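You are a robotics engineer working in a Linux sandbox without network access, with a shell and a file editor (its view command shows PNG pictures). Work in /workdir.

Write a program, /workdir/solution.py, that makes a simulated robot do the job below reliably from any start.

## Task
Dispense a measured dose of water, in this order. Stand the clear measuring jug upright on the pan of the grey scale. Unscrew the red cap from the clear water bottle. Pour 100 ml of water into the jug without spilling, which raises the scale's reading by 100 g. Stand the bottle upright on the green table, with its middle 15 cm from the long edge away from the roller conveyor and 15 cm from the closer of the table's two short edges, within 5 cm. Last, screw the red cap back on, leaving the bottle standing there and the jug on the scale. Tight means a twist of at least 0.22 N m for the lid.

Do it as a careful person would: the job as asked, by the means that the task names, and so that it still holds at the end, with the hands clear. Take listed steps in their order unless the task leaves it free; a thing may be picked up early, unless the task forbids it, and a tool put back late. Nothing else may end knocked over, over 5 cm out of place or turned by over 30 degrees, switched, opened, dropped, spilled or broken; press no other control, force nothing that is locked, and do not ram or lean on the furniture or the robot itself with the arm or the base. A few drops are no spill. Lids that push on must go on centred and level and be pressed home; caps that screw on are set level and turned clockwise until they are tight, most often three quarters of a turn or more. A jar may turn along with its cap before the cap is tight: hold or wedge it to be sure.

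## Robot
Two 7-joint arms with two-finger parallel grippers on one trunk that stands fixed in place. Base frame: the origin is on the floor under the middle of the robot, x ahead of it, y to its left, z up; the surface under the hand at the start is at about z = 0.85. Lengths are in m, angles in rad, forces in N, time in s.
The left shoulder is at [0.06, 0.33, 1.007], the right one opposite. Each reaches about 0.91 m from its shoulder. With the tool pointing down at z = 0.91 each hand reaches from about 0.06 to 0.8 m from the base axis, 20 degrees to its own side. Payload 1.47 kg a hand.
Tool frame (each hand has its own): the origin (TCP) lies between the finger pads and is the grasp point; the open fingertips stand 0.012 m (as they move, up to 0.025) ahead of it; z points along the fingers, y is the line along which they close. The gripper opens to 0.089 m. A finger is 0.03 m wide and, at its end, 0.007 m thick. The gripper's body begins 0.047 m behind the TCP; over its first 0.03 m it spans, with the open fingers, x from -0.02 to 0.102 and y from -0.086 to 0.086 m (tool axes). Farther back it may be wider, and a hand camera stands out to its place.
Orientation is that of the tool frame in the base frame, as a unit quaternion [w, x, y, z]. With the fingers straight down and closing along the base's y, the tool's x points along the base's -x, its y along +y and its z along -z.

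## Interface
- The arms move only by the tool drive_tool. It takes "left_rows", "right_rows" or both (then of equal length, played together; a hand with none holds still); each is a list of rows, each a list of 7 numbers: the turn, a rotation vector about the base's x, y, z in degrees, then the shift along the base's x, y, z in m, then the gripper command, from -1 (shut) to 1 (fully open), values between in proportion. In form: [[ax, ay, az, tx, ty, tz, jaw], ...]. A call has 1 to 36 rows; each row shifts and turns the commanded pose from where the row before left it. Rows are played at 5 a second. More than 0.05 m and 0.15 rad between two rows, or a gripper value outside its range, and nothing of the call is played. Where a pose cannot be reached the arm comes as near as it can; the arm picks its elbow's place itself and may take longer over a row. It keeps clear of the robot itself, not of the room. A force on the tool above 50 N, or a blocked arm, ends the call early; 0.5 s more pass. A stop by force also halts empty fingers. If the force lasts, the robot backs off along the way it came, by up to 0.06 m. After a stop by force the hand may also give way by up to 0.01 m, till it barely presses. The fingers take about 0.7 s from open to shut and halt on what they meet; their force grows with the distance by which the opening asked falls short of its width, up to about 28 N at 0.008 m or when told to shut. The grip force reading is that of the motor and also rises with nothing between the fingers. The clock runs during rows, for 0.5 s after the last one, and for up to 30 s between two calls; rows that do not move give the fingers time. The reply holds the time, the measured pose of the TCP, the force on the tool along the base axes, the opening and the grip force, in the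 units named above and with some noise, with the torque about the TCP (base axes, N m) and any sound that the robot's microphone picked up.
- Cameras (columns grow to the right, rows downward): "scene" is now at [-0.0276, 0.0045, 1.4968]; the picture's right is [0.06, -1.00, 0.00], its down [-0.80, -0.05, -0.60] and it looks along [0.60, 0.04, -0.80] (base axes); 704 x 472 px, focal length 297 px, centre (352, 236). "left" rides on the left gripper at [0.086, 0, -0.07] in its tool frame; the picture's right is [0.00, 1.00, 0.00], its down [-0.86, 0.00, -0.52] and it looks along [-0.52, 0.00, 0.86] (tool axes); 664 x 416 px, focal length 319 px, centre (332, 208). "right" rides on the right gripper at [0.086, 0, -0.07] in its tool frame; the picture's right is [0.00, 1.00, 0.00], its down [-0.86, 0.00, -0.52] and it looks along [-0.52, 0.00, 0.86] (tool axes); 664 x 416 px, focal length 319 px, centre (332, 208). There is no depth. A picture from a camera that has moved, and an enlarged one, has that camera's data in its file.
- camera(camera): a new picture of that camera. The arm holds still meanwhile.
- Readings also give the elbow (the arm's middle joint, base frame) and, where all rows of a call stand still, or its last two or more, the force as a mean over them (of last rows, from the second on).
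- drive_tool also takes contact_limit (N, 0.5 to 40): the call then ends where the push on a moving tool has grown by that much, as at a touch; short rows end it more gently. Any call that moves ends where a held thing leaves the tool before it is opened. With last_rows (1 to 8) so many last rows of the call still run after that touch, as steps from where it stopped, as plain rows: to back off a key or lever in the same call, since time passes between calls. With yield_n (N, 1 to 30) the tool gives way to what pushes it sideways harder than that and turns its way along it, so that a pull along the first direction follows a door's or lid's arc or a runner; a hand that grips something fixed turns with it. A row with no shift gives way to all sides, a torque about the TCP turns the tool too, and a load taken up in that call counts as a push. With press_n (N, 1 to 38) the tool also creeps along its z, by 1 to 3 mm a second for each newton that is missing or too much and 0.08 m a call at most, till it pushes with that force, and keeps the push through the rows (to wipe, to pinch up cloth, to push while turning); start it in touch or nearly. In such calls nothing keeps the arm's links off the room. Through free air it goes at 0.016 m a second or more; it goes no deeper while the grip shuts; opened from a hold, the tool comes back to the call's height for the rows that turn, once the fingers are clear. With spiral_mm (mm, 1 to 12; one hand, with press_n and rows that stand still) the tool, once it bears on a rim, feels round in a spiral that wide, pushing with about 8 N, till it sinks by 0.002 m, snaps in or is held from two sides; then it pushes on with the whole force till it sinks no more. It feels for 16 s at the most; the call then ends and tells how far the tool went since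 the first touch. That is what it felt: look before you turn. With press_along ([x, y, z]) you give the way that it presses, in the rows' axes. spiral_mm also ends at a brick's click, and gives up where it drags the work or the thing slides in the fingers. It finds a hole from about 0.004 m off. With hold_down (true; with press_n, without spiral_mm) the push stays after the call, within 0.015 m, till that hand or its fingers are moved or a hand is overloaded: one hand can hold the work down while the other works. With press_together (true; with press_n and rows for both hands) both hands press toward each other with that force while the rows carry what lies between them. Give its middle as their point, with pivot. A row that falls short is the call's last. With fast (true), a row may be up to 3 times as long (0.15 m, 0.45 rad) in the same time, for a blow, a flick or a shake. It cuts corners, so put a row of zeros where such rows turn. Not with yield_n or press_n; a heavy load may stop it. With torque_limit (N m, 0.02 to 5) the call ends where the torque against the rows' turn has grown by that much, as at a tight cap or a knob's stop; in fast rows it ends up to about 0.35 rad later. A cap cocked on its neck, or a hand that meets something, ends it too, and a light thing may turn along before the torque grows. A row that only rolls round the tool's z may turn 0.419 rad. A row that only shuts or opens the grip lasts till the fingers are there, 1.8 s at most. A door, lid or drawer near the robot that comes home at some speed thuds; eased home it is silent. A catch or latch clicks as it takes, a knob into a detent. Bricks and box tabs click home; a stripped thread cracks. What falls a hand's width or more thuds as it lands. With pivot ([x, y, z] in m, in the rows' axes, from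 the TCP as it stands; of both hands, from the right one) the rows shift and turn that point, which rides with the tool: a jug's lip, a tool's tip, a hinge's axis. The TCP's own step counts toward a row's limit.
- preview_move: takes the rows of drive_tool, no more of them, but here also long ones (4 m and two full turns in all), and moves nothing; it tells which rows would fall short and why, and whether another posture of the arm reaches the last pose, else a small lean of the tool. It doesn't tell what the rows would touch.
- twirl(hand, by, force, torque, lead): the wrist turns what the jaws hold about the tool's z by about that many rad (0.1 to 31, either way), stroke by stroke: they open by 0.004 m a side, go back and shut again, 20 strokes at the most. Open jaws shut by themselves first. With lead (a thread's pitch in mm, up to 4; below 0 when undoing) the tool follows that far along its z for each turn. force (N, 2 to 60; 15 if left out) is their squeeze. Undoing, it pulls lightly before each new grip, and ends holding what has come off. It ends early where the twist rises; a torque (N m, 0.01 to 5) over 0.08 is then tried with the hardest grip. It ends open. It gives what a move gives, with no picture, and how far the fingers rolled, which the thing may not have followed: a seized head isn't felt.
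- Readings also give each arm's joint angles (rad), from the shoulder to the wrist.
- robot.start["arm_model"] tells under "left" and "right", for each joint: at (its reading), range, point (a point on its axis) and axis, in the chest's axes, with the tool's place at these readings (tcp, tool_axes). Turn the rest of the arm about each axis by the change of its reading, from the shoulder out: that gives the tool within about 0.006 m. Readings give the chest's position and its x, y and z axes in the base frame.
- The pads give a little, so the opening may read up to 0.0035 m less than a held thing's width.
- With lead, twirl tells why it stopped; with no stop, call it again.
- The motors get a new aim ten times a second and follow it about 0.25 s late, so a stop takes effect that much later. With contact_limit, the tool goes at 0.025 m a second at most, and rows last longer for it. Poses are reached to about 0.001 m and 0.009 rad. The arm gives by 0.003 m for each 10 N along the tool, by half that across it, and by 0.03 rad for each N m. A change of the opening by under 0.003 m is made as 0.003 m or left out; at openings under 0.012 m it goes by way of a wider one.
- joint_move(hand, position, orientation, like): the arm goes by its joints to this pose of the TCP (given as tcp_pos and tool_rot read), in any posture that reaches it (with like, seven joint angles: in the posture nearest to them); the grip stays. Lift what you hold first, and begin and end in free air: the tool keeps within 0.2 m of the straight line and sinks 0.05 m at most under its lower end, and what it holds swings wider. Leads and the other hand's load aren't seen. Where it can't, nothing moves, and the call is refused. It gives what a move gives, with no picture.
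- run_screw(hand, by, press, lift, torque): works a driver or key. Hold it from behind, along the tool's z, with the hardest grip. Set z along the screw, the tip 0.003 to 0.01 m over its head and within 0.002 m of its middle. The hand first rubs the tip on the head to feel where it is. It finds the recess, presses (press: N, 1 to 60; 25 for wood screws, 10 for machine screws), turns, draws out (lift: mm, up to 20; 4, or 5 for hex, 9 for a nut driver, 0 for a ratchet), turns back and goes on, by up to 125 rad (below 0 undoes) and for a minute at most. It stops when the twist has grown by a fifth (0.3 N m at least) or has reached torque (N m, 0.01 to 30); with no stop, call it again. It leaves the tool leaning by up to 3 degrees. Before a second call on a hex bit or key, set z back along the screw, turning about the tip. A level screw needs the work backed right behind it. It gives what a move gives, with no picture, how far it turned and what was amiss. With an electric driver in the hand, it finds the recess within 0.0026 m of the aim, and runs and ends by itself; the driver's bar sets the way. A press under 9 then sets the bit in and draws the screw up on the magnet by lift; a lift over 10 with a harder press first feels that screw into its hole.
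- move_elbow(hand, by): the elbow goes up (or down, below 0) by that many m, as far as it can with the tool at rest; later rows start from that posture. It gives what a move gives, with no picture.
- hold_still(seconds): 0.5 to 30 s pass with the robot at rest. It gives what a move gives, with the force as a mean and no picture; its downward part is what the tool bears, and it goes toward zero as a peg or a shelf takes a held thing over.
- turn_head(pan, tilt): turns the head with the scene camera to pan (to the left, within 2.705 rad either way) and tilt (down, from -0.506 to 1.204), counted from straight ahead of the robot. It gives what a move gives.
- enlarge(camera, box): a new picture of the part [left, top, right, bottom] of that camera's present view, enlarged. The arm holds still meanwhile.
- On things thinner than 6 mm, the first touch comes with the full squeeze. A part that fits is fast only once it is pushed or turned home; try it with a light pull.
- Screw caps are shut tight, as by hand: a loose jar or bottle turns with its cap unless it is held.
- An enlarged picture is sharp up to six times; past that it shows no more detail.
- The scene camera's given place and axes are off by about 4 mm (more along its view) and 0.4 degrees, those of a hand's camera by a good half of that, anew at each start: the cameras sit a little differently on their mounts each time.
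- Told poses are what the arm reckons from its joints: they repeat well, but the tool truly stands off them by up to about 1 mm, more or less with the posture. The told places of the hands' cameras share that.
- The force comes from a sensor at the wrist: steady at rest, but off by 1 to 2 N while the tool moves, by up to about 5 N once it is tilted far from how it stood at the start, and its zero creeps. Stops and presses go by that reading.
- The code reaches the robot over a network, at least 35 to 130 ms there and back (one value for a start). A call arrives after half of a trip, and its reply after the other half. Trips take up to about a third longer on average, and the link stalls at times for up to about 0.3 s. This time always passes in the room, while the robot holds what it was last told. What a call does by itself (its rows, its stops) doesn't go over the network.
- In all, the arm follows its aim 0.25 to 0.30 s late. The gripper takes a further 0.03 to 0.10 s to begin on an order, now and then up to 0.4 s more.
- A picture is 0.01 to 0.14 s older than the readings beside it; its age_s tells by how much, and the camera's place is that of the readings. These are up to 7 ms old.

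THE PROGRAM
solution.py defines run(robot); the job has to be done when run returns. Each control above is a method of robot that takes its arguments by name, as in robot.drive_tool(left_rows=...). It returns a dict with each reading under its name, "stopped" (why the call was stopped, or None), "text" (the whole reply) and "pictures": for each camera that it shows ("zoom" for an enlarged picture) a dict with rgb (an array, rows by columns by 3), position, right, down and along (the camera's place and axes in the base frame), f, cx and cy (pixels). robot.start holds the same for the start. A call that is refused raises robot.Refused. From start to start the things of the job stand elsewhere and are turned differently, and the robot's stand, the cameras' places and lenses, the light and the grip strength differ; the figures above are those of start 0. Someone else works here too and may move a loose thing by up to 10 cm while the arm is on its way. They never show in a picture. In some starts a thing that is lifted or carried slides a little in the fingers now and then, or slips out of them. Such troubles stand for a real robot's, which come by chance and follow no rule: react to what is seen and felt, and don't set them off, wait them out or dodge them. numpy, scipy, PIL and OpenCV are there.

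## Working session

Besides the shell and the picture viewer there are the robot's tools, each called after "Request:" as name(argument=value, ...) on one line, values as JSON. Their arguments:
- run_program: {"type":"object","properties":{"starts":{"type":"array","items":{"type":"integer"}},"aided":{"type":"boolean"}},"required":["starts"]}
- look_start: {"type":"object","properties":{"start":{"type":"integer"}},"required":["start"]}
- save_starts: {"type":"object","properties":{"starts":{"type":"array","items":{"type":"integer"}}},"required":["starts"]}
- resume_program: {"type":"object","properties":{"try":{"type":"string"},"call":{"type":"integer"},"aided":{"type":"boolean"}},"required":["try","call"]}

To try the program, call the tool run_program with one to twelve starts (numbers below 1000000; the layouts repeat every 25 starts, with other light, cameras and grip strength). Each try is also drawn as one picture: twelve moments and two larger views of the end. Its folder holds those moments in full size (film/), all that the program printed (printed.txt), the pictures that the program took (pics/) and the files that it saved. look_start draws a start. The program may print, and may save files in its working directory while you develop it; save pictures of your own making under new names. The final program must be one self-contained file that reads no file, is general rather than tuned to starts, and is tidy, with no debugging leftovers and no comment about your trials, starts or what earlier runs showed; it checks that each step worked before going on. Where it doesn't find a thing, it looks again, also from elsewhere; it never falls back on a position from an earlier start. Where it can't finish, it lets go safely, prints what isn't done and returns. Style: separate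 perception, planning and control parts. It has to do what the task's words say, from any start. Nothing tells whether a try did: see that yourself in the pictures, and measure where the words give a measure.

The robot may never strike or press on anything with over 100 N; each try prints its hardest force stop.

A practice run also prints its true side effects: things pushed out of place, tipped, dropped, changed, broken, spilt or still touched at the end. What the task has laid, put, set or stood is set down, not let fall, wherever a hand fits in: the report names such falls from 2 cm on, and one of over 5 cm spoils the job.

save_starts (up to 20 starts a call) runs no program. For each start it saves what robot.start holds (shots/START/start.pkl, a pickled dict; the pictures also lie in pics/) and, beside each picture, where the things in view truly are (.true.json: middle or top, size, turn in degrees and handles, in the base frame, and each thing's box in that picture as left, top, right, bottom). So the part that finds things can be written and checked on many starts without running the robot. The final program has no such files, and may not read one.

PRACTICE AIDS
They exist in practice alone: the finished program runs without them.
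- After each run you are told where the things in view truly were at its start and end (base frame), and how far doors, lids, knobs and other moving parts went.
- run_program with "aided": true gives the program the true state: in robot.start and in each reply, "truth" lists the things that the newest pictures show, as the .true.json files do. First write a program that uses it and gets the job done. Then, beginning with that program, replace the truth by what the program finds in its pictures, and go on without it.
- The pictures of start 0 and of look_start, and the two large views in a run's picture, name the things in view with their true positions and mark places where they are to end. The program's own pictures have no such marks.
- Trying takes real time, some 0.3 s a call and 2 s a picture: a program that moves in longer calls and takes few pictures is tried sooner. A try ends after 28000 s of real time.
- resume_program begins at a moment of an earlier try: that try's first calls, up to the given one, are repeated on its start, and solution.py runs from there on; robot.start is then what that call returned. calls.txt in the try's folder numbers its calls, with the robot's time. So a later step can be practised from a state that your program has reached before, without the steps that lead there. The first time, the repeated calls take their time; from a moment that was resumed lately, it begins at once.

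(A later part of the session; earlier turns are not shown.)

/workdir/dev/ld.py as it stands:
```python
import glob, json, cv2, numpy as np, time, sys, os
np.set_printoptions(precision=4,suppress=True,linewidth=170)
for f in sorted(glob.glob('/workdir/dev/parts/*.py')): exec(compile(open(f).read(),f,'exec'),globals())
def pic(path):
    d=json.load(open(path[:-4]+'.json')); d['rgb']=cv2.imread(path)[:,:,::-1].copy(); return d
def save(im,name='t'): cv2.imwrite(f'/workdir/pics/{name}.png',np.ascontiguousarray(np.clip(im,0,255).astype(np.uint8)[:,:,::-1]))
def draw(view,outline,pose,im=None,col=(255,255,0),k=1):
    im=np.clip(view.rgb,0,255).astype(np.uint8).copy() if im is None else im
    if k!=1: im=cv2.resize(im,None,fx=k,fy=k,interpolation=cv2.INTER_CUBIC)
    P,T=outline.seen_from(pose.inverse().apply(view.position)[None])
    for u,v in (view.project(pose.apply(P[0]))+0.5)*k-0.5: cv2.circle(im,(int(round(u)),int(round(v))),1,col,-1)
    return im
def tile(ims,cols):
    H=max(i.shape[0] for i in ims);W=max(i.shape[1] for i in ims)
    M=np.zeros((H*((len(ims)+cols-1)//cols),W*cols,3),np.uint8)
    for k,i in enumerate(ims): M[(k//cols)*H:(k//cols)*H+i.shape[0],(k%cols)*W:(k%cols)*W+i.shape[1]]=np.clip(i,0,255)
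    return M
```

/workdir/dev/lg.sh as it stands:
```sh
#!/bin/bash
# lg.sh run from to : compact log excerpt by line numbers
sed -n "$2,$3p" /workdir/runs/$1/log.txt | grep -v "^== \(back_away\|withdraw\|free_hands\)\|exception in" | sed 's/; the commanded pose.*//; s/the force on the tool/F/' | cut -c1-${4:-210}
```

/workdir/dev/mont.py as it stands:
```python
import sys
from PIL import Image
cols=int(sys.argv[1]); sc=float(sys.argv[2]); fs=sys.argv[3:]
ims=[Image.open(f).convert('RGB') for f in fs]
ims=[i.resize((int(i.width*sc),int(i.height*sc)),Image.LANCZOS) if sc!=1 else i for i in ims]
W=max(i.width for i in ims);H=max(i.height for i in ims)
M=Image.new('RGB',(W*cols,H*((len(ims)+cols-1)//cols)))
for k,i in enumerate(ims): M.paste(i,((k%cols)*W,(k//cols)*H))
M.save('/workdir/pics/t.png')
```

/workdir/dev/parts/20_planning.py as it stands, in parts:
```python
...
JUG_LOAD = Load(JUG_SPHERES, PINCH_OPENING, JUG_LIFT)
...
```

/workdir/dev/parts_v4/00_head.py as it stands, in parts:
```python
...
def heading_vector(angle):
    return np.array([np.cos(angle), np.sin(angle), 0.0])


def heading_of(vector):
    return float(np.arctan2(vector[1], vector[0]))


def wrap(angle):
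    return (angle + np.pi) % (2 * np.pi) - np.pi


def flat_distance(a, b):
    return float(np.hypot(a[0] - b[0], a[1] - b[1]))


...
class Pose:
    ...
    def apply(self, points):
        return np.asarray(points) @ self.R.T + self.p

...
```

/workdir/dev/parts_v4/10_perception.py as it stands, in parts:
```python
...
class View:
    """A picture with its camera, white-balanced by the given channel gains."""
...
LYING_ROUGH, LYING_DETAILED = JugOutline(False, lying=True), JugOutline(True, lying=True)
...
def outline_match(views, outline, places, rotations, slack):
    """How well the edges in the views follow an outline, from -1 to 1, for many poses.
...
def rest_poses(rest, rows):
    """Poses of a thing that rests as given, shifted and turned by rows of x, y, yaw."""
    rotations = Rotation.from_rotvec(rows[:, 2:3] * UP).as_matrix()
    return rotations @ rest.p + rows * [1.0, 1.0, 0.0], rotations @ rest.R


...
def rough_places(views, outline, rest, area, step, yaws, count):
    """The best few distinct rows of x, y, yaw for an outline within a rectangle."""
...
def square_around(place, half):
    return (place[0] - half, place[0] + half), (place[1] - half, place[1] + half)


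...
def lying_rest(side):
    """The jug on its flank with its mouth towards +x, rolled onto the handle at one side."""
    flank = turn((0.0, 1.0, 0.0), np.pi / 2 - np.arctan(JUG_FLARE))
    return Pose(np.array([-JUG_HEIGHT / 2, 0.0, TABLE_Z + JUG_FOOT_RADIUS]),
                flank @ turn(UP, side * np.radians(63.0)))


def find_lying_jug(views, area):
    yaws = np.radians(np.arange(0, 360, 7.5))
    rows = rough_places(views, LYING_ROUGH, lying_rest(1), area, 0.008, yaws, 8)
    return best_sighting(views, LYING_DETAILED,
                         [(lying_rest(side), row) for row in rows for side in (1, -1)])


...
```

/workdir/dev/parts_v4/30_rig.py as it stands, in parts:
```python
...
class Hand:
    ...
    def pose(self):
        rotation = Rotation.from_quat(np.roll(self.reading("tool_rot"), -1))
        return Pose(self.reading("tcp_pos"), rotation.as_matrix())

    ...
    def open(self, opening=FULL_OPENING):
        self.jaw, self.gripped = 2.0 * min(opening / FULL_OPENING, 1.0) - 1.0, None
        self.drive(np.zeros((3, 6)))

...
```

Request:
run_program(starts=[4,6,12,13,14,19,23,10], aided=true)

```text
start 4: the program ran to its end; ended at 126 s after 81 calls; force stops 0; side effects: none; picture: runs/035_start4/film.png
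truly, at the start (base frame, m): measuring jug middle [0.423, 0.158, 0.922], turned -60.0 degrees; kitchen scale pan top [0.7, 0.002, 0.868], turned 180.0 degrees; deionised water bottle middle [0.491, -0.1, 0.971], turned 99.0 degrees; deburring table top [0.5, 0.13, 0.85], turned 180.0 degrees; lid middle [0.491, -0.1, 1.085], turned 99.0 degrees
truly, at the end (base frame, m): measuring jug middle [0.71, -0.012, 0.94], turned -43.0 degrees; kitchen scale pan top [0.7, 0.002, 0.868], turned 180.0 degrees; deionised water bottle middle [0.491, -0.1, 0.971], turned 99.0 degrees; deburring table top [0.5, 0.13, 0.85], turned 180.0 degrees
truly, parts that move: kitchen scale tare button slides from 0 (shut) to 2 (open) mm: -0 at the start, -0 to -0 on the way, -0 at the end; deburrer switch turns from 0 (shut) to 60 (open) degrees: 0 at the start, 0 to 0 on the way, 0 at the end; abrasive disc turns from 0 (shut) to 360 (open) degrees: 0 at the start, 0 to 0 on the way, 0 at the end
Trying again: the jug has been moved.
Stopped: test ends. Not done: unscrew the cap; pour the water; stand the bottle in its place; screw the cap on; clear the hands.

start 6: the program ran to its end; ended at 94 s after 56 calls; force stops 0; side effects: jug tipped; white spirit tipped; picture: runs/035_start6/film.png
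truly, at the start (base frame, m): measuring jug middle [0.451, 0.164, 0.922], turned -12.0 degrees; kitchen scale pan top [0.65, 0.052, 0.868], turned 180.0 degrees; deionised water bottle middle [0.48, -0.088, 0.971], turned -25.0 degrees; deburring table top [0.45, 0.18, 0.85], turned 180.0 degrees; lid middle [0.48, -0.088, 1.085], turned -25.0 degrees
truly, at the end (base frame, m): measuring jug middle [0.423, 0.307, 0.898], turned -134.0 degrees; kitchen scale pan top [0.65, 0.052, 0.868], turned 180.0 degrees; deionised water bottle middle [0.455, -0.265, 0.888], turned -155.0 degrees; deburring table top [0.45, 0.18, 0.85], turned 180.0 degrees
truly, parts that move: kitchen scale tare button slides from 0 (shut) to 2 (open) mm: -0 at the start, -0 to -0 on the way, -0 at the end; abrasive disc turns from 0 (shut) to 360 (open) degrees: 0 at the start, 0 to 0 on the way, 0 at the end; deburrer switch turns from 0 (shut) to 60 (open) degrees: 0 at the start, 0 to 0 on the way, 0 at the end
HOOK laid, mouth towards -45 [0.13 0.62]
Stopped: the bottle is nowhere to be seen. Not done: find the things; stand the jug on the scale; unscrew the cap; pour the water; stand the bottle in its place; screw the cap on; clear the hands.

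start 12: the program ran to its end; ended at 74 s after 46 calls; force stops 0; side effects: jug tipped; picture: runs/035_start12/film.png
truly, at the start (base frame, m): measuring jug middle [0.429, 0.183, 0.922], turned 103.0 degrees; kitchen scale pan top [0.65, 0.052, 0.868], turned 180.0 degrees; deionised water bottle middle [0.414, -0.15, 0.971], turned 124.0 degrees; deburring table top [0.45, 0.18, 0.85], turned 180.0 degrees; lid middle [0.414, -0.15, 1.085], turned 124.0 degrees
truly, at the end (base frame, m): measuring jug middle [0.398, 0.181, 0.898], turned 43.0 degrees; kitchen scale pan top [0.65, 0.052, 0.868], turned 180.0 degrees; deionised water bottle middle [0.414, -0.15, 0.971], turned 124.0 degrees; deburring table top [0.45, 0.18, 0.85], turned 180.0 degrees; kitchen scale tare button middle [0.595, 0.156, 0.869], slid to -0.0 (shut 0.0, open 0.002); kitchen scale middle [0.65, 0.07, 0.859], turned 180.0 degrees; lid middle [0.414, -0.15, 1.085], turned 124.0 degrees; silver tube sample middle [0.491, 0.448, 0.87], turned -83.0 degrees; silver tube sample middle [0.89, -0.035, 0.958], turned 180.0 degrees; abrasive disc middle [0.83, 0.365, 0.949], turned to 0.0 degrees (shut 0.0, open 360.0)
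truly, parts that move: kitchen scale tare button slides from 0 (shut) to 2 (open) mm: -0 at the start, -0 to -0 on the way, -0 at the end; abrasive disc turns from 0 (shut) to 360 (open) degrees: 0 at the start, 0 to 0 on the way, 0 at the end
Trying again: the left hand fell short of its aim.
Trying again: the left hand fell short of its aim.
Trying again: the left hand fell short of its aim.
Trying again: the left hand fell short of its aim.
Stopped: the left hand fell short of its aim. Not done: find the things; stand the jug on the scale; unscrew the cap; pour the water; stand the bottle in its place; screw the cap on; clear the hands.
The hands could not be cleared: the left hand fell short of its aim.

start 13: the program ran to its end; ended at 138 s after 84 calls; force stops 0; side effects: none; picture: runs/035_start13/film.png
truly, at the start (base frame, m): measuring jug middle [0.455, 0.203, 0.922], turned -176.0 degrees; kitchen scale pan top [0.65, 0.052, 0.868], turned 180.0 degrees; deionised water bottle middle [0.395, -0.02, 0.971], turned -77.0 degrees; deburring table top [0.45, 0.18, 0.85], turned 180.0 degrees; lid middle [0.395, -0.02, 1.085], turned -77.0 degrees
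truly, at the end (base frame, m): measuring jug middle [0.632, 0.048, 0.94], turned 179.0 degrees; kitchen scale pan top [0.65, 0.052, 0.868], turned 180.0 degrees; deionised water bottle middle [0.395, -0.02, 0.971], turned -77.0 degrees; deburring table top [0.45, 0.18, 0.85], turned 180.0 degrees
truly, parts that move: kitchen scale tare button slides from 0 (shut) to 2 (open) mm: -0 at the start, -0 to -0 on the way, -0 at the end; abrasive disc turns from 0 (shut) to 360 (open) degrees: 0 at the start, 0 to 0 on the way, 0 at the end; deburrer switch turns from 0 (shut) to 60 (open) degrees: 0 at the start, 0 to 0 on the way, 0 at the end
Trying again: the left hand doesn't hold the jug.
Stopped: test ends. Not done: unscrew the cap; pour the water; stand the bottle in its place; screw the cap on; clear the hands.

start 14: the program ran to its end; ended at 207 s after 132 calls; force stops 0; side effects: none; picture: runs/035_start14/film.png
truly, at the start (base frame, m): measuring jug middle [0.496, 0.166, 0.922], turned 48.0 degrees; kitchen scale pan top [0.7, 0.052, 0.868], turned 180.0 degrees; deionised water bottle middle [0.454, -0.219, 0.971], turned -18.0 degrees; deburring table top [0.5, 0.18, 0.85], turned 180.0 degrees; lid middle [0.454, -0.219, 1.085], turned -18.0 degrees
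truly, at the end (base frame, m): measuring jug middle [0.706, 0.045, 0.94], turned -19.0 degrees; kitchen scale pan top [0.7, 0.052, 0.868], turned 180.0 degrees; deionised water bottle middle [0.454, -0.219, 0.971], turned -18.0 degrees; deburring table top [0.5, 0.18, 0.85], turned 180.0 degrees; lid middle [0.454, -0.219, 1.085], turned -18.0 degrees
truly, parts that move: kitchen scale tare button slides from 0 (shut) to 2 (open) mm: -0 at the start, -0 to -0 on the way, -0 at the end; abrasive disc turns from 0 (shut) to 360 (open) degrees: 0 at the start, 0 to 0 on the way, 0 at the end; deburrer switch turns from 0 (shut) to 60 (open) degrees: 0 at the start, 0 to 0 on the way, 0 at the end
HOOK laid, mouth towards 108 [0.13 0.51]
Stopped: test ends. Not done: unscrew the cap; pour the water; stand the bottle in its place; screw the cap on; clear the hands.

start 19: the program ran to its end; ended at 106 s after 67 calls; force stops 0; side effects: jug tipped; picture: runs/035_start19/film.png
truly, at the start (base frame, m): measuring jug middle [0.424, 0.098, 0.922], turned -125.0 degrees; kitchen scale pan top [0.65, -0.048, 0.868], turned 180.0 degrees; deionised water bottle middle [0.484, -0.147, 0.971], turned 4.0 degrees; deburring table top [0.45, 0.08, 0.85], turned 180.0 degrees; lid middle [0.484, -0.147, 1.085], turned 4.0 degrees
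truly, at the end (base frame, m): measuring jug middle [0.39, 0.184, 0.898], turned -150.0 degrees; kitchen scale pan top [0.65, -0.048, 0.868], turned 180.0 degrees; deionised water bottle middle [0.493, -0.171, 0.971], turned 46.0 degrees; deburring table top [0.45, 0.08, 0.85], turned 180.0 degrees; lid middle [0.493, -0.171, 1.085], turned 46.0 degrees
truly, parts that move: kitchen scale tare button slides from 0 (shut) to 2 (open) mm: -0 at the start, -0 to -0 on the way, -0 at the end; abrasive disc turns from 0 (shut) to 360 (open) degrees: 0 at the start, 0 to 0 on the way, 0 at the end
HOOK laid, mouth towards -59 [0.11 0.58]
Stopped: the jug is nowhere to be seen. Not done: find the things; stand the jug on the scale; unscrew the cap; pour the water; stand the bottle in its place; screw the cap on; clear the hands.

start 23: the program ran to its end; ended at 79 s after 45 calls; force stops 0; side effects: jug tipped; picture: runs/035_start23/film.png
truly, at the start (base frame, m): measuring jug middle [0.39, 0.076, 0.922], turned 147.0 degrees; kitchen scale pan top [0.6, -0.048, 0.868], turned 180.0 degrees; deionised water bottle middle [0.458, -0.1, 0.971], turned -78.0 degrees; deburring table top [0.4, 0.08, 0.85], turned 180.0 degrees; lid middle [0.458, -0.1, 1.085], turned -78.0 degrees
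truly, at the end (base frame, m): measuring jug middle [0.445, 0.164, 0.898], turned -124.0 degrees; kitchen scale pan top [0.6, -0.048, 0.868], turned 180.0 degrees; deionised water bottle middle [0.458, -0.1, 0.971], turned -78.0 degrees; deburring table top [0.4, 0.08, 0.85], turned 180.0 degrees; kitchen scale tare button middle [0.545, 0.056, 0.869], slid to -0.0 (shut 0.0, open 0.002); kitchen scale middle [0.6, -0.03, 0.859], turned 180.0 degrees; lid middle [0.458, -0.1, 1.085], turned -78.0 degrees; silver tube sample middle [0.441, 0.348, 0.87], turned -83.0 degrees; abrasive disc middle [0.78, 0.265, 0.949], turned to 0.0 degrees (shut 0.0, open 360.0); silver tube sample middle [0.48, 0.443, 0.87], turned -92.0 degrees; silver tube sample middle [0.84, -0.135, 0.958], turned 180.0 degrees
truly, parts that move: kitchen scale tare button slides from 0 (shut) to 2 (open) mm: -0 at the start, -0 to -0 on the way, -0 at the end; abrasive disc turns from 0 (shut) to 360 (open) degrees: 0 at the start, 0 to 0 on the way, 0 at the end; deburrer switch turns from 0 (shut) to 60 (open) degrees: 0 at the start, 0 to 0 on the way, 0 at the end
Trying again: the left hand fell short of its aim.
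Trying again: the left hand fell short of its aim.
Trying again: the left hand fell short of its aim.
Trying again: the left hand fell short of its aim.
Stopped: the left hand fell short of its aim. Not done: find the things; stand the jug on the scale; unscrew the cap; pour the water; stand the bottle in its place; screw the cap on; clear the hands.
The hands could not be cleared: the left hand fell short of its aim.

start 10: the program ran to its end; ended at 242 s after 139 calls; force stops 0; side effects: none; picture: runs/035_start10/film.png
truly, at the start (base frame, m): measuring jug middle [0.523, 0.226, 0.922], turned 4.0 degrees; kitchen scale pan top [0.7, -0.048, 0.868], turned 180.0 degrees; deionised water bottle middle [0.494, -0.309, 0.971], turned -81.0 degrees; deburring table top [0.5, 0.08, 0.85], turned 180.0 degrees; lid middle [0.494, -0.309, 1.085], turned -81.0 degrees
truly, at the end (base frame, m): measuring jug middle [0.708, -0.053, 0.94], turned -32.0 degrees; kitchen scale pan top [0.7, -0.048, 0.868], turned 180.0 degrees; deionised water bottle middle [0.494, -0.309, 0.971], turned -81.0 degrees; deburring table top [0.5, 0.08, 0.85], turned 180.0 degrees; lid middle [0.494, -0.309, 1.085], turned -81.0 degrees
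truly, parts that move: kitchen scale tare button slides from 0 (shut) to 2 (open) mm: -0 at the start, -0 to -0 on the way, -0 at the end; abrasive disc turns from 0 (shut) to 360 (open) degrees: 0 at the start, 0 to 0 on the way, 0 at the end; deburrer switch turns from 0 (shut) to 60 (open) degrees: 0 at the start, 0 to 0 on the way, 0 at the end
HOOK laid, mouth towards -139 [0.26 0.57]
Trying again: the jug has been moved.
Stopped: test ends. Not done: unscrew the cap; pour the water; stand the bottle in its place; screw the cap on; clear the hands.
```

```bash
cd /workdir; for s in 6 19; do n=$(grep -n "== pinch_jug ->" runs/035_start$s/log.txt | head -1 | cut -d: -f1); dev/lg.sh 035_start$s $n $((n+32)) 200; echo; done
```

```text
== pinch_jug -> <<run_path>.Hand object at 0x7fe9c7323110>
27 t=54.7 drive_tool right_rows=36 | [0.458, 0.2801, 1.0019] q[0.5, 0.7, 0.3, 1.5, 1.6, 1.1, -0.7] F[1.6, 2.3, -3.3] T[0.12, 0.05, 0.35] w0.0072
      truth jug [0.423, 0.306, 0.936] -133.0 85  INHAND [-0.0304  0.0589  0.0429]
28 t=57.6 drive_tool right_rows=16 contact_limit=3.0 | [0.4577, 0.2803, 0.9664] q[0.5, 0.8, 0.3, 1.5, 1.6, 1.1, -0.8] F[1.7, 2.4, -2.3] T[0.11, 0.14, 0.38] w0.0072 {'stopped': "stopped in row 12 (righ
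      truth jug [0.422, 0.306, 0.901] -133.0 85  INHAND [-0.0308  0.0585  0.043 ]
29 t=60.0 drive_tool right_rows=3 | [0.4579, 0.2801, 0.9652] q[0.5, 0.8, 0.3, 1.5, 1.6, 1.1, -0.8] F[1.7, 2.4, -1.7] T[0.17, 0.1, 0.36] w0.0417
      truth jug [0.423, 0.307, 0.898] -134.0 86 
30 t=62.2 drive_tool right_rows=8 | [0.5077, 0.2313, 0.9746] q[0.4, 0.8, 0.2, 1.4, 1.5, 1.2, -0.7] F[1.8, 2.6, -1.7] T[0.17, 0.11, 0.4] w0.0417
      truth bottle [0.501, -0.116, 0.974] -24.0 16 
      truth cap [0.521, -0.142, 1.084] -24.0 16 
31 t=65.1 drive_tool right_rows=11 | [0.5277, 0.1763, 1.2281] q[0.3, 0.5, 0.2, 1.2, 1.4, 1.4, -0.2] F[2.0, 2.5, -2.2] T[0.21, 0.13, 0.4] w0.0417 {'heard': 'thud'}
      truth bottle [0.455, -0.265, 0.888] -155.0 90 
32 t=67.8 joint_move hand=right | [0.2795, -0.4599, 1.2702] q[-0.0, -0.5, -0.3, 1.6, -0.1, 2.1, 1.3] F[0.1, 0.1, 0.1] T[-0.01, 0.03, 0.01] w0.0417
33 t=68.8 hold_still seconds=0.5 L F[-0.1, 0.2, -0.3] T[-0.03, 0.0, 0.01] R F[0.3, 0.1, -0.1]
34 t=71.5 hold_still seconds=2.0 L F[0.0, 0.3, -0.4] T[-0.04, 0.01, 0.0] R F[0.1, 0.2, 0.0]
HOOK laid P([0.3756 0.3647 0.8985] z[ 0.71 -0.7   0.07] yaw -133 tilt 86)
== survey
35 t=None camera camera=scene
    find_table -> P([ 0.2916 -0.302   0.85  ] z[0. 0. 1.] yaw 0 tilt 0)
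36 t=None camera camera=scene
    find_scale -> S(P([0.6496 0.0646 0.85  ] z[0. 0. 1.] yaw 89 tilt 0) q=0.75)
37 t=None enlarge camera=scene box=[275, 156, 380, 261]
    find_scale -> S(P([0.647  0.0643 0.85  ] z[0. 0. 1.] yaw 90 tilt 0) q=0.75)
38 t=None camera camera=scene
    find_bottle -> None
39 t=75.7 turn_head pan=0.3 tilt=0.85
40 t=None camera camera=scene
41 t=None camera camera=scene
    find_bottle -> None
42 t=77.5 turn_head pan=-0.3 tilt=0.85
43 t=None camera camera=scene

== pinch_jug -> <<run_path>.Hand object at 0x7fe4c4fa7110>
27 t=48.4 drive_tool right_rows=28 | [0.4227, 0.1281, 1.0036] q[1.0, 0.2, -0.3, 2.4, 2.3, 1.2, -1.3] F[1.6, -0.9, -1.6] T[-0.07, -0.06, 0.24] w0.0085
      truth jug [0.391, 0.183, 0.939] -146.0 85  INHAND [-0.0557  0.0539  0.0468]
28 t=51.2 drive_tool right_rows=15 contact_limit=3.0 | [0.4229, 0.1278, 0.9665] q[1.0, 0.3, -0.4, 2.4, 2.3, 1.3, -1.4] F[2.1, -1.2, -0.5] T[-0.03, 0.01, 0.3] w0.0085 {'stopped': "stopped in row 12 (ri
      truth jug [0.391, 0.183, 0.903] -146.0 86  INHAND [-0.0557  0.0532  0.0465]
29 t=52.6 drive_tool right_rows=3 | [0.423, 0.1278, 0.9664] q[1.0, 0.3, -0.4, 2.4, 2.3, 1.3, -1.4] F[1.8, -1.1, -0.1] T[0.03, -0.03, 0.28] w0.0416
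      truth jug [0.39, 0.184, 0.898] -150.0 86 
30 t=54.8 drive_tool right_rows=8 | [0.4587, 0.0687, 0.976] q[0.9, 0.2, -0.5, 2.4, 2.2, 1.4, -1.3] F[1.8, -0.8, -0.1] T[0.04, -0.03, 0.28] w0.0416
      truth bottle [0.499, -0.158, 0.973] 16.0 3 
      truth cap [0.504, -0.16, 1.087] 16.0 3 
31 t=57.6 drive_tool right_rows=11 | [0.4486, 0.0101, 1.2369] q[0.9, -0.4, -0.4, 2.2, 1.7, 1.0, -0.7] F[1.5, -1.3, -0.1] T[0.03, -0.03, 0.23] w0.0416
      truth bottle [0.493, -0.171, 0.971] 46.0 0 
      truth cap [0.493, -0.171, 1.085] 46.0 0 
32 t=60.6 joint_move hand=right | [0.2801, -0.46, 1.27] q[-0.0, -0.5, -0.3, 1.6, -0.1, 2.1, 1.2] F[-0.1, 0.0, 0.2] T[0.0, -0.03, 0.0] w0.0416
33 t=61.7 hold_still seconds=0.5 L F[-0.3, 0.2, 0.1] T[-0.03, -0.05, -0.01] R F[-0.1, 0.3, 0.2]
34 t=64.2 hold_still seconds=2.0 L F[-0.2, 0.2, 0.0] T[-0.03, -0.04, 0.0] R F[-0.1, 0.3, 0.3]
HOOK laid P([0.3668 0.2453 0.8985] z[ 0.52 -0.85  0.07] yaw -147 tilt 86)
== survey
35 t=None camera camera=scene
    find_table -> P([ 0.2916 -0.398   0.85  ] z[0. 0. 1.] yaw 0 tilt 0)
36 t=None camera camera=scene
    find_scale -> S(P([ 0.6522 -0.0316  0.85  ] z[0. 0. 1.] yaw 89 tilt 0) q=0.77)
37 t=None enlarge camera=scene box=[318, 170, 403, 255]
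    find_scale -> S(P([ 0.6505 -0.032   0.85  ] z[0. 0. 1.] yaw 88 tilt 0) q=0.84)
38 t=None camera camera=scene
    find_bottle -> [ 0.4927 -0.1702  0.85  ]
39 t=None enlarge camera=scene box=[213, 137, 381, 306]
    find_upright_jug -> S(P([0.784  0.2236 0.85  ] z[0. 0. 1.] yaw -112 tilt 0) q=0.34)
    find_lying_jug -> S(P([ 0.609  -0.0714  0.8985] z[-0.05  1.    0.07] yaw 5 tilt 86) q=0.43)
40 t=None enlarge camera=scene box=[337, 137, 505, 305]
    find_upright_jug -> S(P([ 0.633  -0.3911  0.85  ] z[0. 0. 1.] yaw -62 tilt 0) q=0.34)
```

```bash
cd /workdir; for s in 12 23; do n=$(grep -n "== pinch_jug ->" runs/035_start$s/log.txt | head -1 | cut -d: -f1); dev/lg.sh 035_start$s $n $((n+22)) 200; echo; done; grep -A60 "HOOK laid" runs/035_start19/log.txt | grep -v "truth\|^==" | cut -c1-140 | tail -45
```

```text
== pinch_jug -> <<run_path>.Hand object at 0x7f12a8eba7b0>
27 t=49.3 drive_tool left_rows=36 | [0.4401, 0.1576, 0.9844] q[0.4, 0.7, 0.4, 1.3, -0.6, 2.3, 0.5] F[-0.5, 0.3, -2.0] T[0.03, -0.09, -0.03] w0.0077
      truth jug [0.391, 0.174, 0.937] 42.0 85  INHAND [-0.0081  0.0449  0.0533]
28 t=52.2 drive_tool left_rows=16 contact_limit=3.0 | [0.44, 0.158, 0.9483] q[0.4, 0.7, 0.4, 1.3, -0.6, 2.3, 0.5] F[-0.2, 0.4, -0.7] T[0.09, 0.03, 0.0] w0.0077 {'stopped': "stopped in row 12 (left han
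      truth jug [0.391, 0.175, 0.901] 42.0 86  INHAND [-0.0077  0.0445  0.0537]
29 t=53.8 drive_tool left_rows=3 | [0.44, 0.158, 0.9485] q[0.4, 0.7, 0.4, 1.3, -0.6, 2.3, 0.5] F[-0.5, 0.5, -0.5] T[0.03, -0.02, -0.02] w0.0416
      truth jug [0.398, 0.181, 0.898] 43.0 86 
30 t=56.1 drive_tool left_rows=8 | [0.4872, 0.1068, 0.9587] q[0.6, 1.1, 0.3, 0.5, -0.8, 2.5, 0.3] F[-0.4, 0.4, -0.5] T[0.06, 0.0, -0.01] w0.0416
31 t=57.2 drive_tool left_rows=13 | [0.4889, 0.1043, 0.9595] q[0.7, 1.2, 0.2, 0.4, -0.8, 2.6, 0.2] F[-0.3, 0.3, -0.7] T[0.07, 0.01, -0.01] w0.0416
== clear_up
32 t=58.3 drive_tool right_rows=3 | [0.2798, -0.4602, 1.2705] q[0.0, -0.5, -0.3, 1.6, -0.2, 2.1, 1.3] F[0.0, 0.5, -0.1] T[-0.06, 0.0, 0.0] w0.0889
33 t=59.7 drive_tool left_rows=3 | [0.4889, 0.1043, 0.9597] q[0.7, 1.2, 0.2, 0.4, -0.8, 2.6, 0.2] F[-0.4, 0.3, -0.7] T[0.08, 0.01, -0.03] w0.0616
34 t=60.6 drive_tool left_rows=12 | [0.4889, 0.1043, 0.9597] q[0.7, 1.2, 0.2, 0.4, -0.8, 2.6, 0.2] F[-0.4, 0.2, -0.6] T[0.07, 0.0, -0.02] w0.0616

== pinch_jug -> <<run_path>.Hand object at 0x7fc0b16427b0>
27 t=54.9 drive_tool left_rows=36 | [0.4756, 0.1086, 0.9759] q[0.6, 0.9, -0.4, 0.8, 0.4, 2.4, -0.6] F[1.2, 0.5, -1.6] T[-0.17, 0.07, 0.13] w0.0085
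      truth jug [0.447, 0.168, 0.936] -124.0 86  INHAND [-0.0298 -0.0421  0.0573]
28 t=57.8 drive_tool left_rows=16 contact_limit=3.0 | [0.4766, 0.1088, 0.9392] q[0.6, 0.9, -0.5, 0.9, 0.4, 2.3, -0.7] F[1.7, 0.7, 0.0] T[-0.01, 0.12, 0.14] w0.0085 {'stopped': "stopped in row 12 (left
      truth jug [0.448, 0.169, 0.9] -124.0 86  INHAND [-0.0305 -0.0422  0.0572]
29 t=59.5 drive_tool left_rows=3 | [0.4766, 0.1088, 0.9392] q[0.6, 0.9, -0.4, 0.9, 0.4, 2.3, -0.7] F[1.8, 0.4, -0.2] T[-0.04, 0.18, 0.12] w0.0416
      truth jug [0.445, 0.164, 0.898] -124.0 86 
30 t=60.9 drive_tool left_rows=8 | [0.4952, 0.0958, 0.9423] q[0.5, 1.2, -0.4, 0.4, 0.5, 2.5, -0.5] F[1.4, 0.4, -0.5] T[-0.03, 0.17, 0.11] w0.0416
== clear_up
31 t=62.1 drive_tool right_rows=3 | [0.28, -0.4597, 1.27] q[-0.0, -0.5, -0.3, 1.6, -0.1, 2.1, 1.2] F[0.1, -0.3, 0.0] T[0.06, 0.01, 0.01] w0.0888
32 t=63.5 drive_tool left_rows=3 | [0.495, 0.0958, 0.9424] q[0.5, 1.2, -0.4, 0.4, 0.5, 2.5, -0.5] F[1.6, 0.5, -0.2] T[-0.05, 0.16, 0.13] w0.0616
33 t=64.5 drive_tool left_rows=11 | [0.495, 0.0958, 0.9424] q[0.5, 1.2, -0.4, 0.4, 0.5, 2.5, -0.5] F[1.4, 0.2, -0.3] T[-0.02, 0.15, 0.1] w0.0616
== clear_up

41 t=None enlarge camera=scene box=[245, 130, 327, 212]
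    find_upright_jug -> S(P([0.7856 0.2533 0.85  ] z[0. 0. 1.] yaw -38 tilt 0) q=0.29)
42 t=72.5 turn_head pan=0.3 tilt=0.85
43 t=None camera camera=scene
44 t=None enlarge camera=scene box=[282, 134, 448, 300]
    find_upright_jug -> S(P([0.7732 0.2555 0.85  ] z[0. 0. 1.] yaw 5 tilt 0) q=0.34)
    find_lying_jug -> S(P([0.7459 0.2975 0.8985] z[ 0.19 -0.98  0.07] yaw 9 tilt 86) q=0.44)
45 t=None enlarge camera=scene box=[403, 155, 584, 335]
    find_upright_jug -> S(P([ 0.5493 -0.4449  0.85  ] z[0. 0. 1.] yaw -13 tilt 0) q=0.35)
    find_lying_jug -> S(P([ 0.5284 -0.5409  0.8985] z[0.62 0.78 0.07] yaw 140 tilt 86) q=0.51)
46 t=None enlarge camera=scene box=[322, 134, 403, 215]
    find_lying_jug -> S(P([0.7464 0.2962 0.8985] z[ 0.19 -0.98  0.07] yaw 9 tilt 86) q=0.39)
47 t=78.4 turn_head pan=-0.3 tilt=0.85
48 t=None camera camera=scene
49 t=None enlarge camera=scene box=[137, 152, 316, 331]
    find_upright_jug -> S(P([0.7904 0.2231 0.85  ] z[0. 0. 1.] yaw -113 tilt 0) q=0.34)
    find_lying_jug -> S(P([ 0.6148 -0.0717  0.8985] z[-0.09  0.99  0.07] yaw 7 tilt 86) q=0.40)
50 t=None enlarge camera=scene box=[270, 132, 434, 296]
    find_upright_jug -> S(P([ 0.6352 -0.406   0.85  ] z[0. 0. 1.] yaw -63 tilt 0) q=0.37)
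    find_lying_jug -> S(P([ 0.6159 -0.0695  0.8985] z[-0.09  0.99  0.07] yaw 7 tilt 86) q=0.41)
51 t=None enlarge camera=scene box=[159, 145, 247, 233]
    find_upright_jug -> S(P([0.7913 0.2385 0.85  ] z[0. 0. 1.] yaw -55 tilt 0) q=0.27)
52 t=85.1 joint_move hand=left | [0.3601, 0.0993, 1.3504] q[1.2, -0.7, -0.1, 1.9, -0.6, 1.2, 0.6] F[0.1, -0.3, 0.5] T[0.02, 0.02, 0.05] w0.0
53 t=86.1 hold_still seconds=0.5 L F[-0.1, 0.0, 0.3] T[0.0, -0.02, 0.03] R F[-0.2, 0.1, 0.2]
54 t=None enlarge camera=left box=[119, 86, 394, 361]
    find_upright_jug -> S(P([0.7701 0.2318 0.85  ] z[0. 0. 1.] yaw -75 tilt 0) q=0.33)
    find_lying_jug -> S(P([0.7374 0.2979 0.8985] z[ 0.22 -0.97  0.07] yaw 10 tilt 86) q=0.49)
55 t=None enlarge camera=left box=[308, 27, 563, 281]
    find_upright_jug -> S(P([ 0.7944 -0.0077  0.85  ] z[0. 0. 1.] yaw -53 tilt 0) q=0.38)
    find_lying_jug -> S(P([ 0.6567 -0.0586  0.8985] z[-0.06  1.    0.07] yaw -179 tilt 86) q=0.44)
56 t=None enlarge camera=left box=[122, 77, 266, 221]
    find_lying_jug -> S(P([0.7362 0.2974 0.8985] z[ 0.22 -0.97  0.07] yaw 10 tilt 86) q=0.41)
57 t=92.2 joint_move hand=left | [0.2795, 0.4599, 1.2701] q[-0.0, -0.5, -0.3, 1.6, -0.1, 2.1, 1.3] F[-0.1, 0.0, 0.0] T[0.01, -0.02, 0.0] w0.
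58 t=93.2 hold_still seconds=0.5 L F[-0.2, -0.1, -0.1] T[0.02, -0.02, 0.0] R F[0.0, 0.2, 0.4]
59 t=95.3 joint_move hand=right | [0.3605, -0.0997, 1.3497] q[1.2, -0.7, -0.1, 1.9, -0.6, 1.2, 0.6] F[-0.1, 0.0, -0.4] T[0.06, -0.08, -0.01]
60 t=96.4 hold_still seconds=0.5 L F[-0.4, -0.3, 0.0] T[0.05, -0.06, 0.0] R F[0.0, 0.1, -0.3]
61 t=None enlarge camera=right box=[119, 31, 377, 289]
    find_upright_jug -> S(P([ 0.786  -0.0367  0.85  ] z[0. 0. 1.] yaw -42 tilt 0) q=0.40)
    find_lying_jug -> S(P([0.6484 0.005  0.8985] z[-0.04 -1.    0.07] yaw 180 tilt 86) q=0.53)
62 t=None enlarge camera=right box=[291, 93, 569, 371]
    find_upright_jug -> S(P([ 0.8009 -0.4246  0.85  ] z[0. 0. 1.] yaw -67 tilt 0) q=0.33)
    find_lying_jug -> S(P([0.6477 0.0049 0.8985] z[-0.04 -1.    0.07] yaw 180 tilt 86) q=0.54)
63 t=None enlarge camera=right box=[315, 27, 455, 167]
    find_upright_jug -> S(P([ 0.7888 -0.0367  0.85  ] z[0. 0. 1.] yaw -42 tilt 0) q=0.36)
64 t=102.4 joint_move hand=right | [0.2804, -0.4609, 1.2696] q[-0.0, -0.5, -0.3, 1.6, -0.1, 2.1, 1.3] F[0.7, -0.1, 0.1] T[0.0, 0.06, 0.01] w
```

```bash
cd /workdir; ls runs/035_start19/pics | head -60 | tr '\n' ' '; grep -A12 "HOOK laid" runs/035_start14/log.txt | head -0; grep -A22 "HOOK laid" runs/035_start14/log.txt | grep -v "truth\|^==" | cut -c1-140 | tail -12;  grep -A22 "HOOK laid" runs/035_start10/log.txt | grep -v "truth\|^==" | cut -c1-140 | tail -12; grep "HOOK laid" runs/035_start1[04]/log.txt
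```

```text
000_left.json 000_left.png 000_right.json 000_right.png 000_scene.json 000_scene.png 008_scene.json 008_scene.png 009_scene.json 009_scene.png 010_scene.json 010_scene.png 011_zoom.json 011_zoom.png 012_scene.json 012_scene.png 013_zoom.json 013_zoom.png 014_zoom.json 014_zoom.png 015_zoom.json 015_zoom.png 020_zoom.json 020_zoom.png 024_right.json 024_right.png 030_right.json 030_right.png 031_zoom.json 031_zoom.png 043_scene.json 043_scene.png 044_scene.json 044_scene.png 045_zoom.json 045_zoom.png 046_scene.json 046_scene.png 047_zoom.json 047_zoom.png 048_zoom.json 048_zoom.png 049_zoom.json 049_zoom.png 052_scene.json 052_scene.png 053_zoom.json 053_zoom.png 054_zoom.json 054_zoom.png 055_zoom.json 055_zoom.png 058_scene.json 058_scene.png 059_zoom.json 059_zoom.png 060_zoom.json 060_zoom.png 061_zoom.json 061_zoom.png     find_upright_jug -> S(P([0.8007 0.3308 0.85  ] z[0. 0. 1.] yaw -86 tilt 0) q=0.29)
    find_lying_jug -> S(P([0.6459 0.1086 0.8985] z[ 0.01 -1.    0.07] yaw -178 tilt 86) q=0.43)
40 t=None enlarge camera=scene box=[292, 99, 500, 307]
    find_upright_jug -> S(P([ 0.6634 -0.3457  0.85  ] z[0. 0. 1.] yaw 12 tilt 0) q=0.31)
    find_lying_jug -> S(P([0.6475 0.1082 0.8985] z[-0.   -1.    0.07] yaw -178 tilt 86) q=0.42)
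41 t=None enlarge camera=scene box=[177, 96, 282, 200]
    find_upright_jug -> S(P([0.8    0.3305 0.85  ] z[0. 0. 1.] yaw -83 tilt 0) q=0.25)
42 t=72.2 turn_head pan=0.3 tilt=0.85
43 t=None camera camera=scene
44 t=None enlarge camera=scene box=[234, 89, 436, 291]
    find_upright_jug -> S(P([0.8041 0.3365 0.85  ] z[0. 0. 1.] yaw -32 tilt 0) q=0.30)
    find_lying_jug -> S(P([0.4952 0.1443 0.8985] z[-0.31  0.95  0.07] yaw 20 tilt 86) q=0.49)
    find_bottle -> [ 0.4888 -0.3039  0.85  ]
40 t=None enlarge camera=scene box=[192, 110, 385, 303]
    find_upright_jug -> S(P([0.8183 0.2592 0.85  ] z[0. 0. 1.] yaw 5 tilt 0) q=0.29)
    find_lying_jug -> S(P([0.6507 0.2199 0.8985] z[-0.75 -0.66  0.07] yaw 133 tilt 86) q=0.66)
41 t=None enlarge camera=scene box=[334, 110, 527, 303]
    find_upright_jug -> S(P([ 0.6161 -0.3785  0.85  ] z[0. 0. 1.] yaw -11 tilt 0) q=0.29)
    find_lying_jug -> S(P([ 0.6511 -0.0674  0.8985] z[-0.04  1.    0.07] yaw 4 tilt 86) q=0.42)
42 t=None enlarge camera=scene box=[230, 154, 340, 263]
    find_lying_jug -> S(P([0.6508 0.22   0.8985] z[-0.75 -0.66  0.07] yaw 133 tilt 86) q=0.65)
43 t=91.0 joint_move hand=left | [0.4763, 0.1209, 1.1988] q[0.7, -0.0, 0.2, 1.6, -0.8, 1.7, -1.8] F[0.0, -0.4, 0.0] T[0.06, -0.01, 0.03] w0.
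44 t=92.1 hold_still seconds=0.5 L F[0.2, -0.7, -0.2] T[0.1, 0.0, 0.06] R F[-0.7, 0.1, 0.5]
45 t=93.7 drive_tool left_rows=3 | [0.4764, 0.1211, 1.1991] q[0.7, -0.0, 0.2, 1.6, -0.8, 1.7, -1.8] F[0.0, -0.7, -0.3] T[0.11, -0.03, 0.05] 
runs/035_start10/log.txt:HOOK laid P([0.6527 0.2195 0.8985] z[-0.76 -0.65  0.07] yaw 133 tilt 86)
runs/035_start14/log.txt:HOOK laid P([0.4915 0.141  0.8985] z[-0.3   0.95  0.07] yaw 20 tilt 86)
```

```bash
cd /workdir; python dev/mont.py 2 1 runs/035_start19/pics/047_zoom.png runs/035_start14/pics/047_zoom.png; python -c "
import cv2; print(cv2.imread('/workdir/pics/t.png').shape)"
```

```text
(472, 1408, 3)
```

View /workdir/pics/t.png

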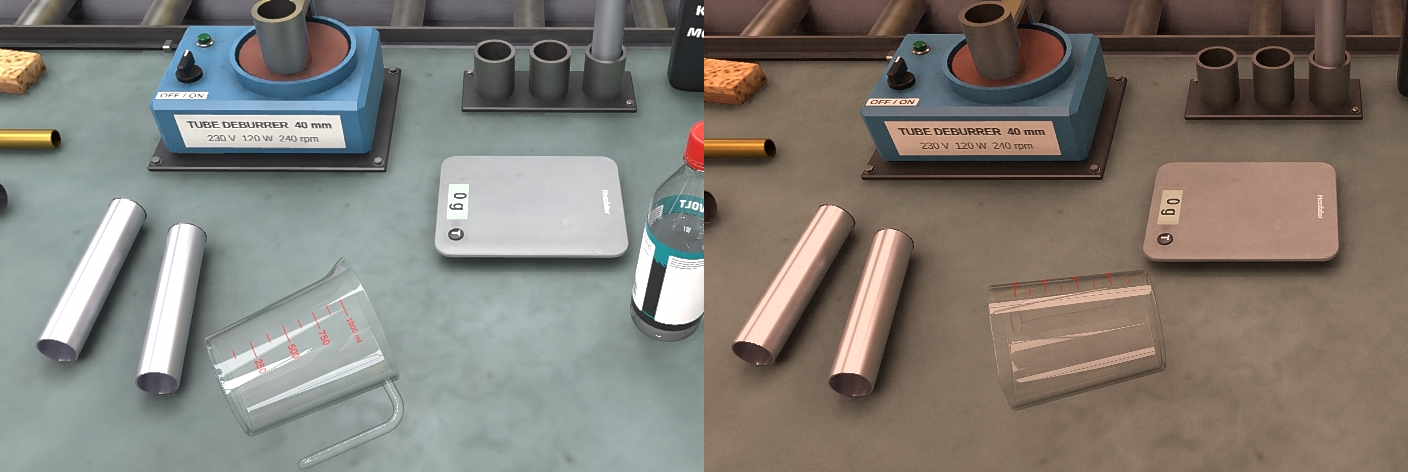

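```bash
cd /workdir; cat > dev/t42.py <<'E'
exec(open('/workdir/dev/ld.py').read())
cases=[('035_start19','047',(0.2916,-0.398),(0.3668,0.2453,-59)),('035_start14','047',(0.34,-0.30),(0.4915,0.141,108)),('035_start10','048',(0.34,-0.4),(0.6527,0.2195,-139))]
ims=[]
for run,n,c,(x,y,a) in cases:
    v=View(pic(f'/workdir/runs/{run}/pics/{n}_zoom.png'))
    mid=np.array([x,y,0])+0.0725*heading_vector(np.radians(a))
    s=find_lying_jug([v],square_around(mid,0.04)); m=s.pose.apply(JUG_LOAD.middle); h=heading_of(s.pose.R[:,2])
    print(run,'local fit',m,np.degrees(h).round(),s.quality)
    yy=c[1]+0.56; area=((c[0]-0.01,c[0]+0.55),(yy-0.24,yy+0.24))
    yaws=np.radians(np.arange(0,360,7.5))
    t=time.time(); rows=rough_places([v],LYING_ROUGH,lying_rest(1),area,0.008,yaws,40); print(time.time()-t)
    vals=outline_match([v],LYING_ROUGH,*rest_poses(lying_rest(1),np.array(rows)),0.004)
    for k,(r,q) in enumerate(zip(rows,vals)):
        near=flat_distance(r,m)<0.02 and abs(wrap(r[2]-h))<0.3
        if k<8 or near: print('  ',k,(r[:2]-c).round(2),np.degrees(r[2]).round(),round(q,3),'<<<' if near else '')
    print('  at truth',outline_match([v],LYING_ROUGH,*rest_poses(lying_rest(1),np.array([[m[0],m[1],h]])),0.004))
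    ims.append(draw(v,LYING_DETAILED,s.pose))
save(tile(ims,2))
E
python dev/t42.py
```

```text
035_start19 local fit [0.4077 0.19   0.9035] -62.0 0.5511373281478882
1.452742099761963
   0 [0.31 0.4 ] 90.0 0.367 
   1 [0.53 0.49] 98.0 0.348 
   2 [0.46 0.62] 270.0 0.345 
   3 [0.48 0.47] 98.0 0.344 
   4 [0.32 0.33] 262.0 0.339 
   5 [0.51 0.48] 98.0 0.318 
   6 [0.53 0.63] 22.0 0.312 
   7 [0.44 0.62] 285.0 0.311 
   19 [0.12 0.58] 292.0 0.275 <<<
  at truth [0.2555]
035_start14 local fit [0.4732 0.2118 0.9035] 108.0 0.4904707074165344
1.4848151206970215
   0 [0.3  0.34] 270.0 0.396 
   1 [0.28 0.34] 270.0 0.313 
   2 [0.14 0.51] 285.0 0.286 
   3 [0.45 0.62] 262.0 0.275 
   4 [0.17 0.76] 188.0 0.273 
   5 [0.49 0.58] 172.0 0.272 
   6 [0.52 0.47] 105.0 0.27 
   7 [0.53 0.62] 45.0 0.263 
   9 [0.13 0.51] 105.0 0.27 <<<
  at truth [0.2635]Traceback (most recent call last):
  File "/workdir/dev/t42.py", line 5, in <module>
    v=View(pic(f'/workdir/runs/{run}/pics/{n}_zoom.png'))
           ~~~^^^^^^^^^^^^^^^^^^^^^^^^^^^^^^^^^^^^^^^^^^
  File "<string>", line 5, in pic
FileNotFoundError: [Errno 2] No such file or directory: '/workdir/runs/035_start10/pics/048_zoom.json'
```

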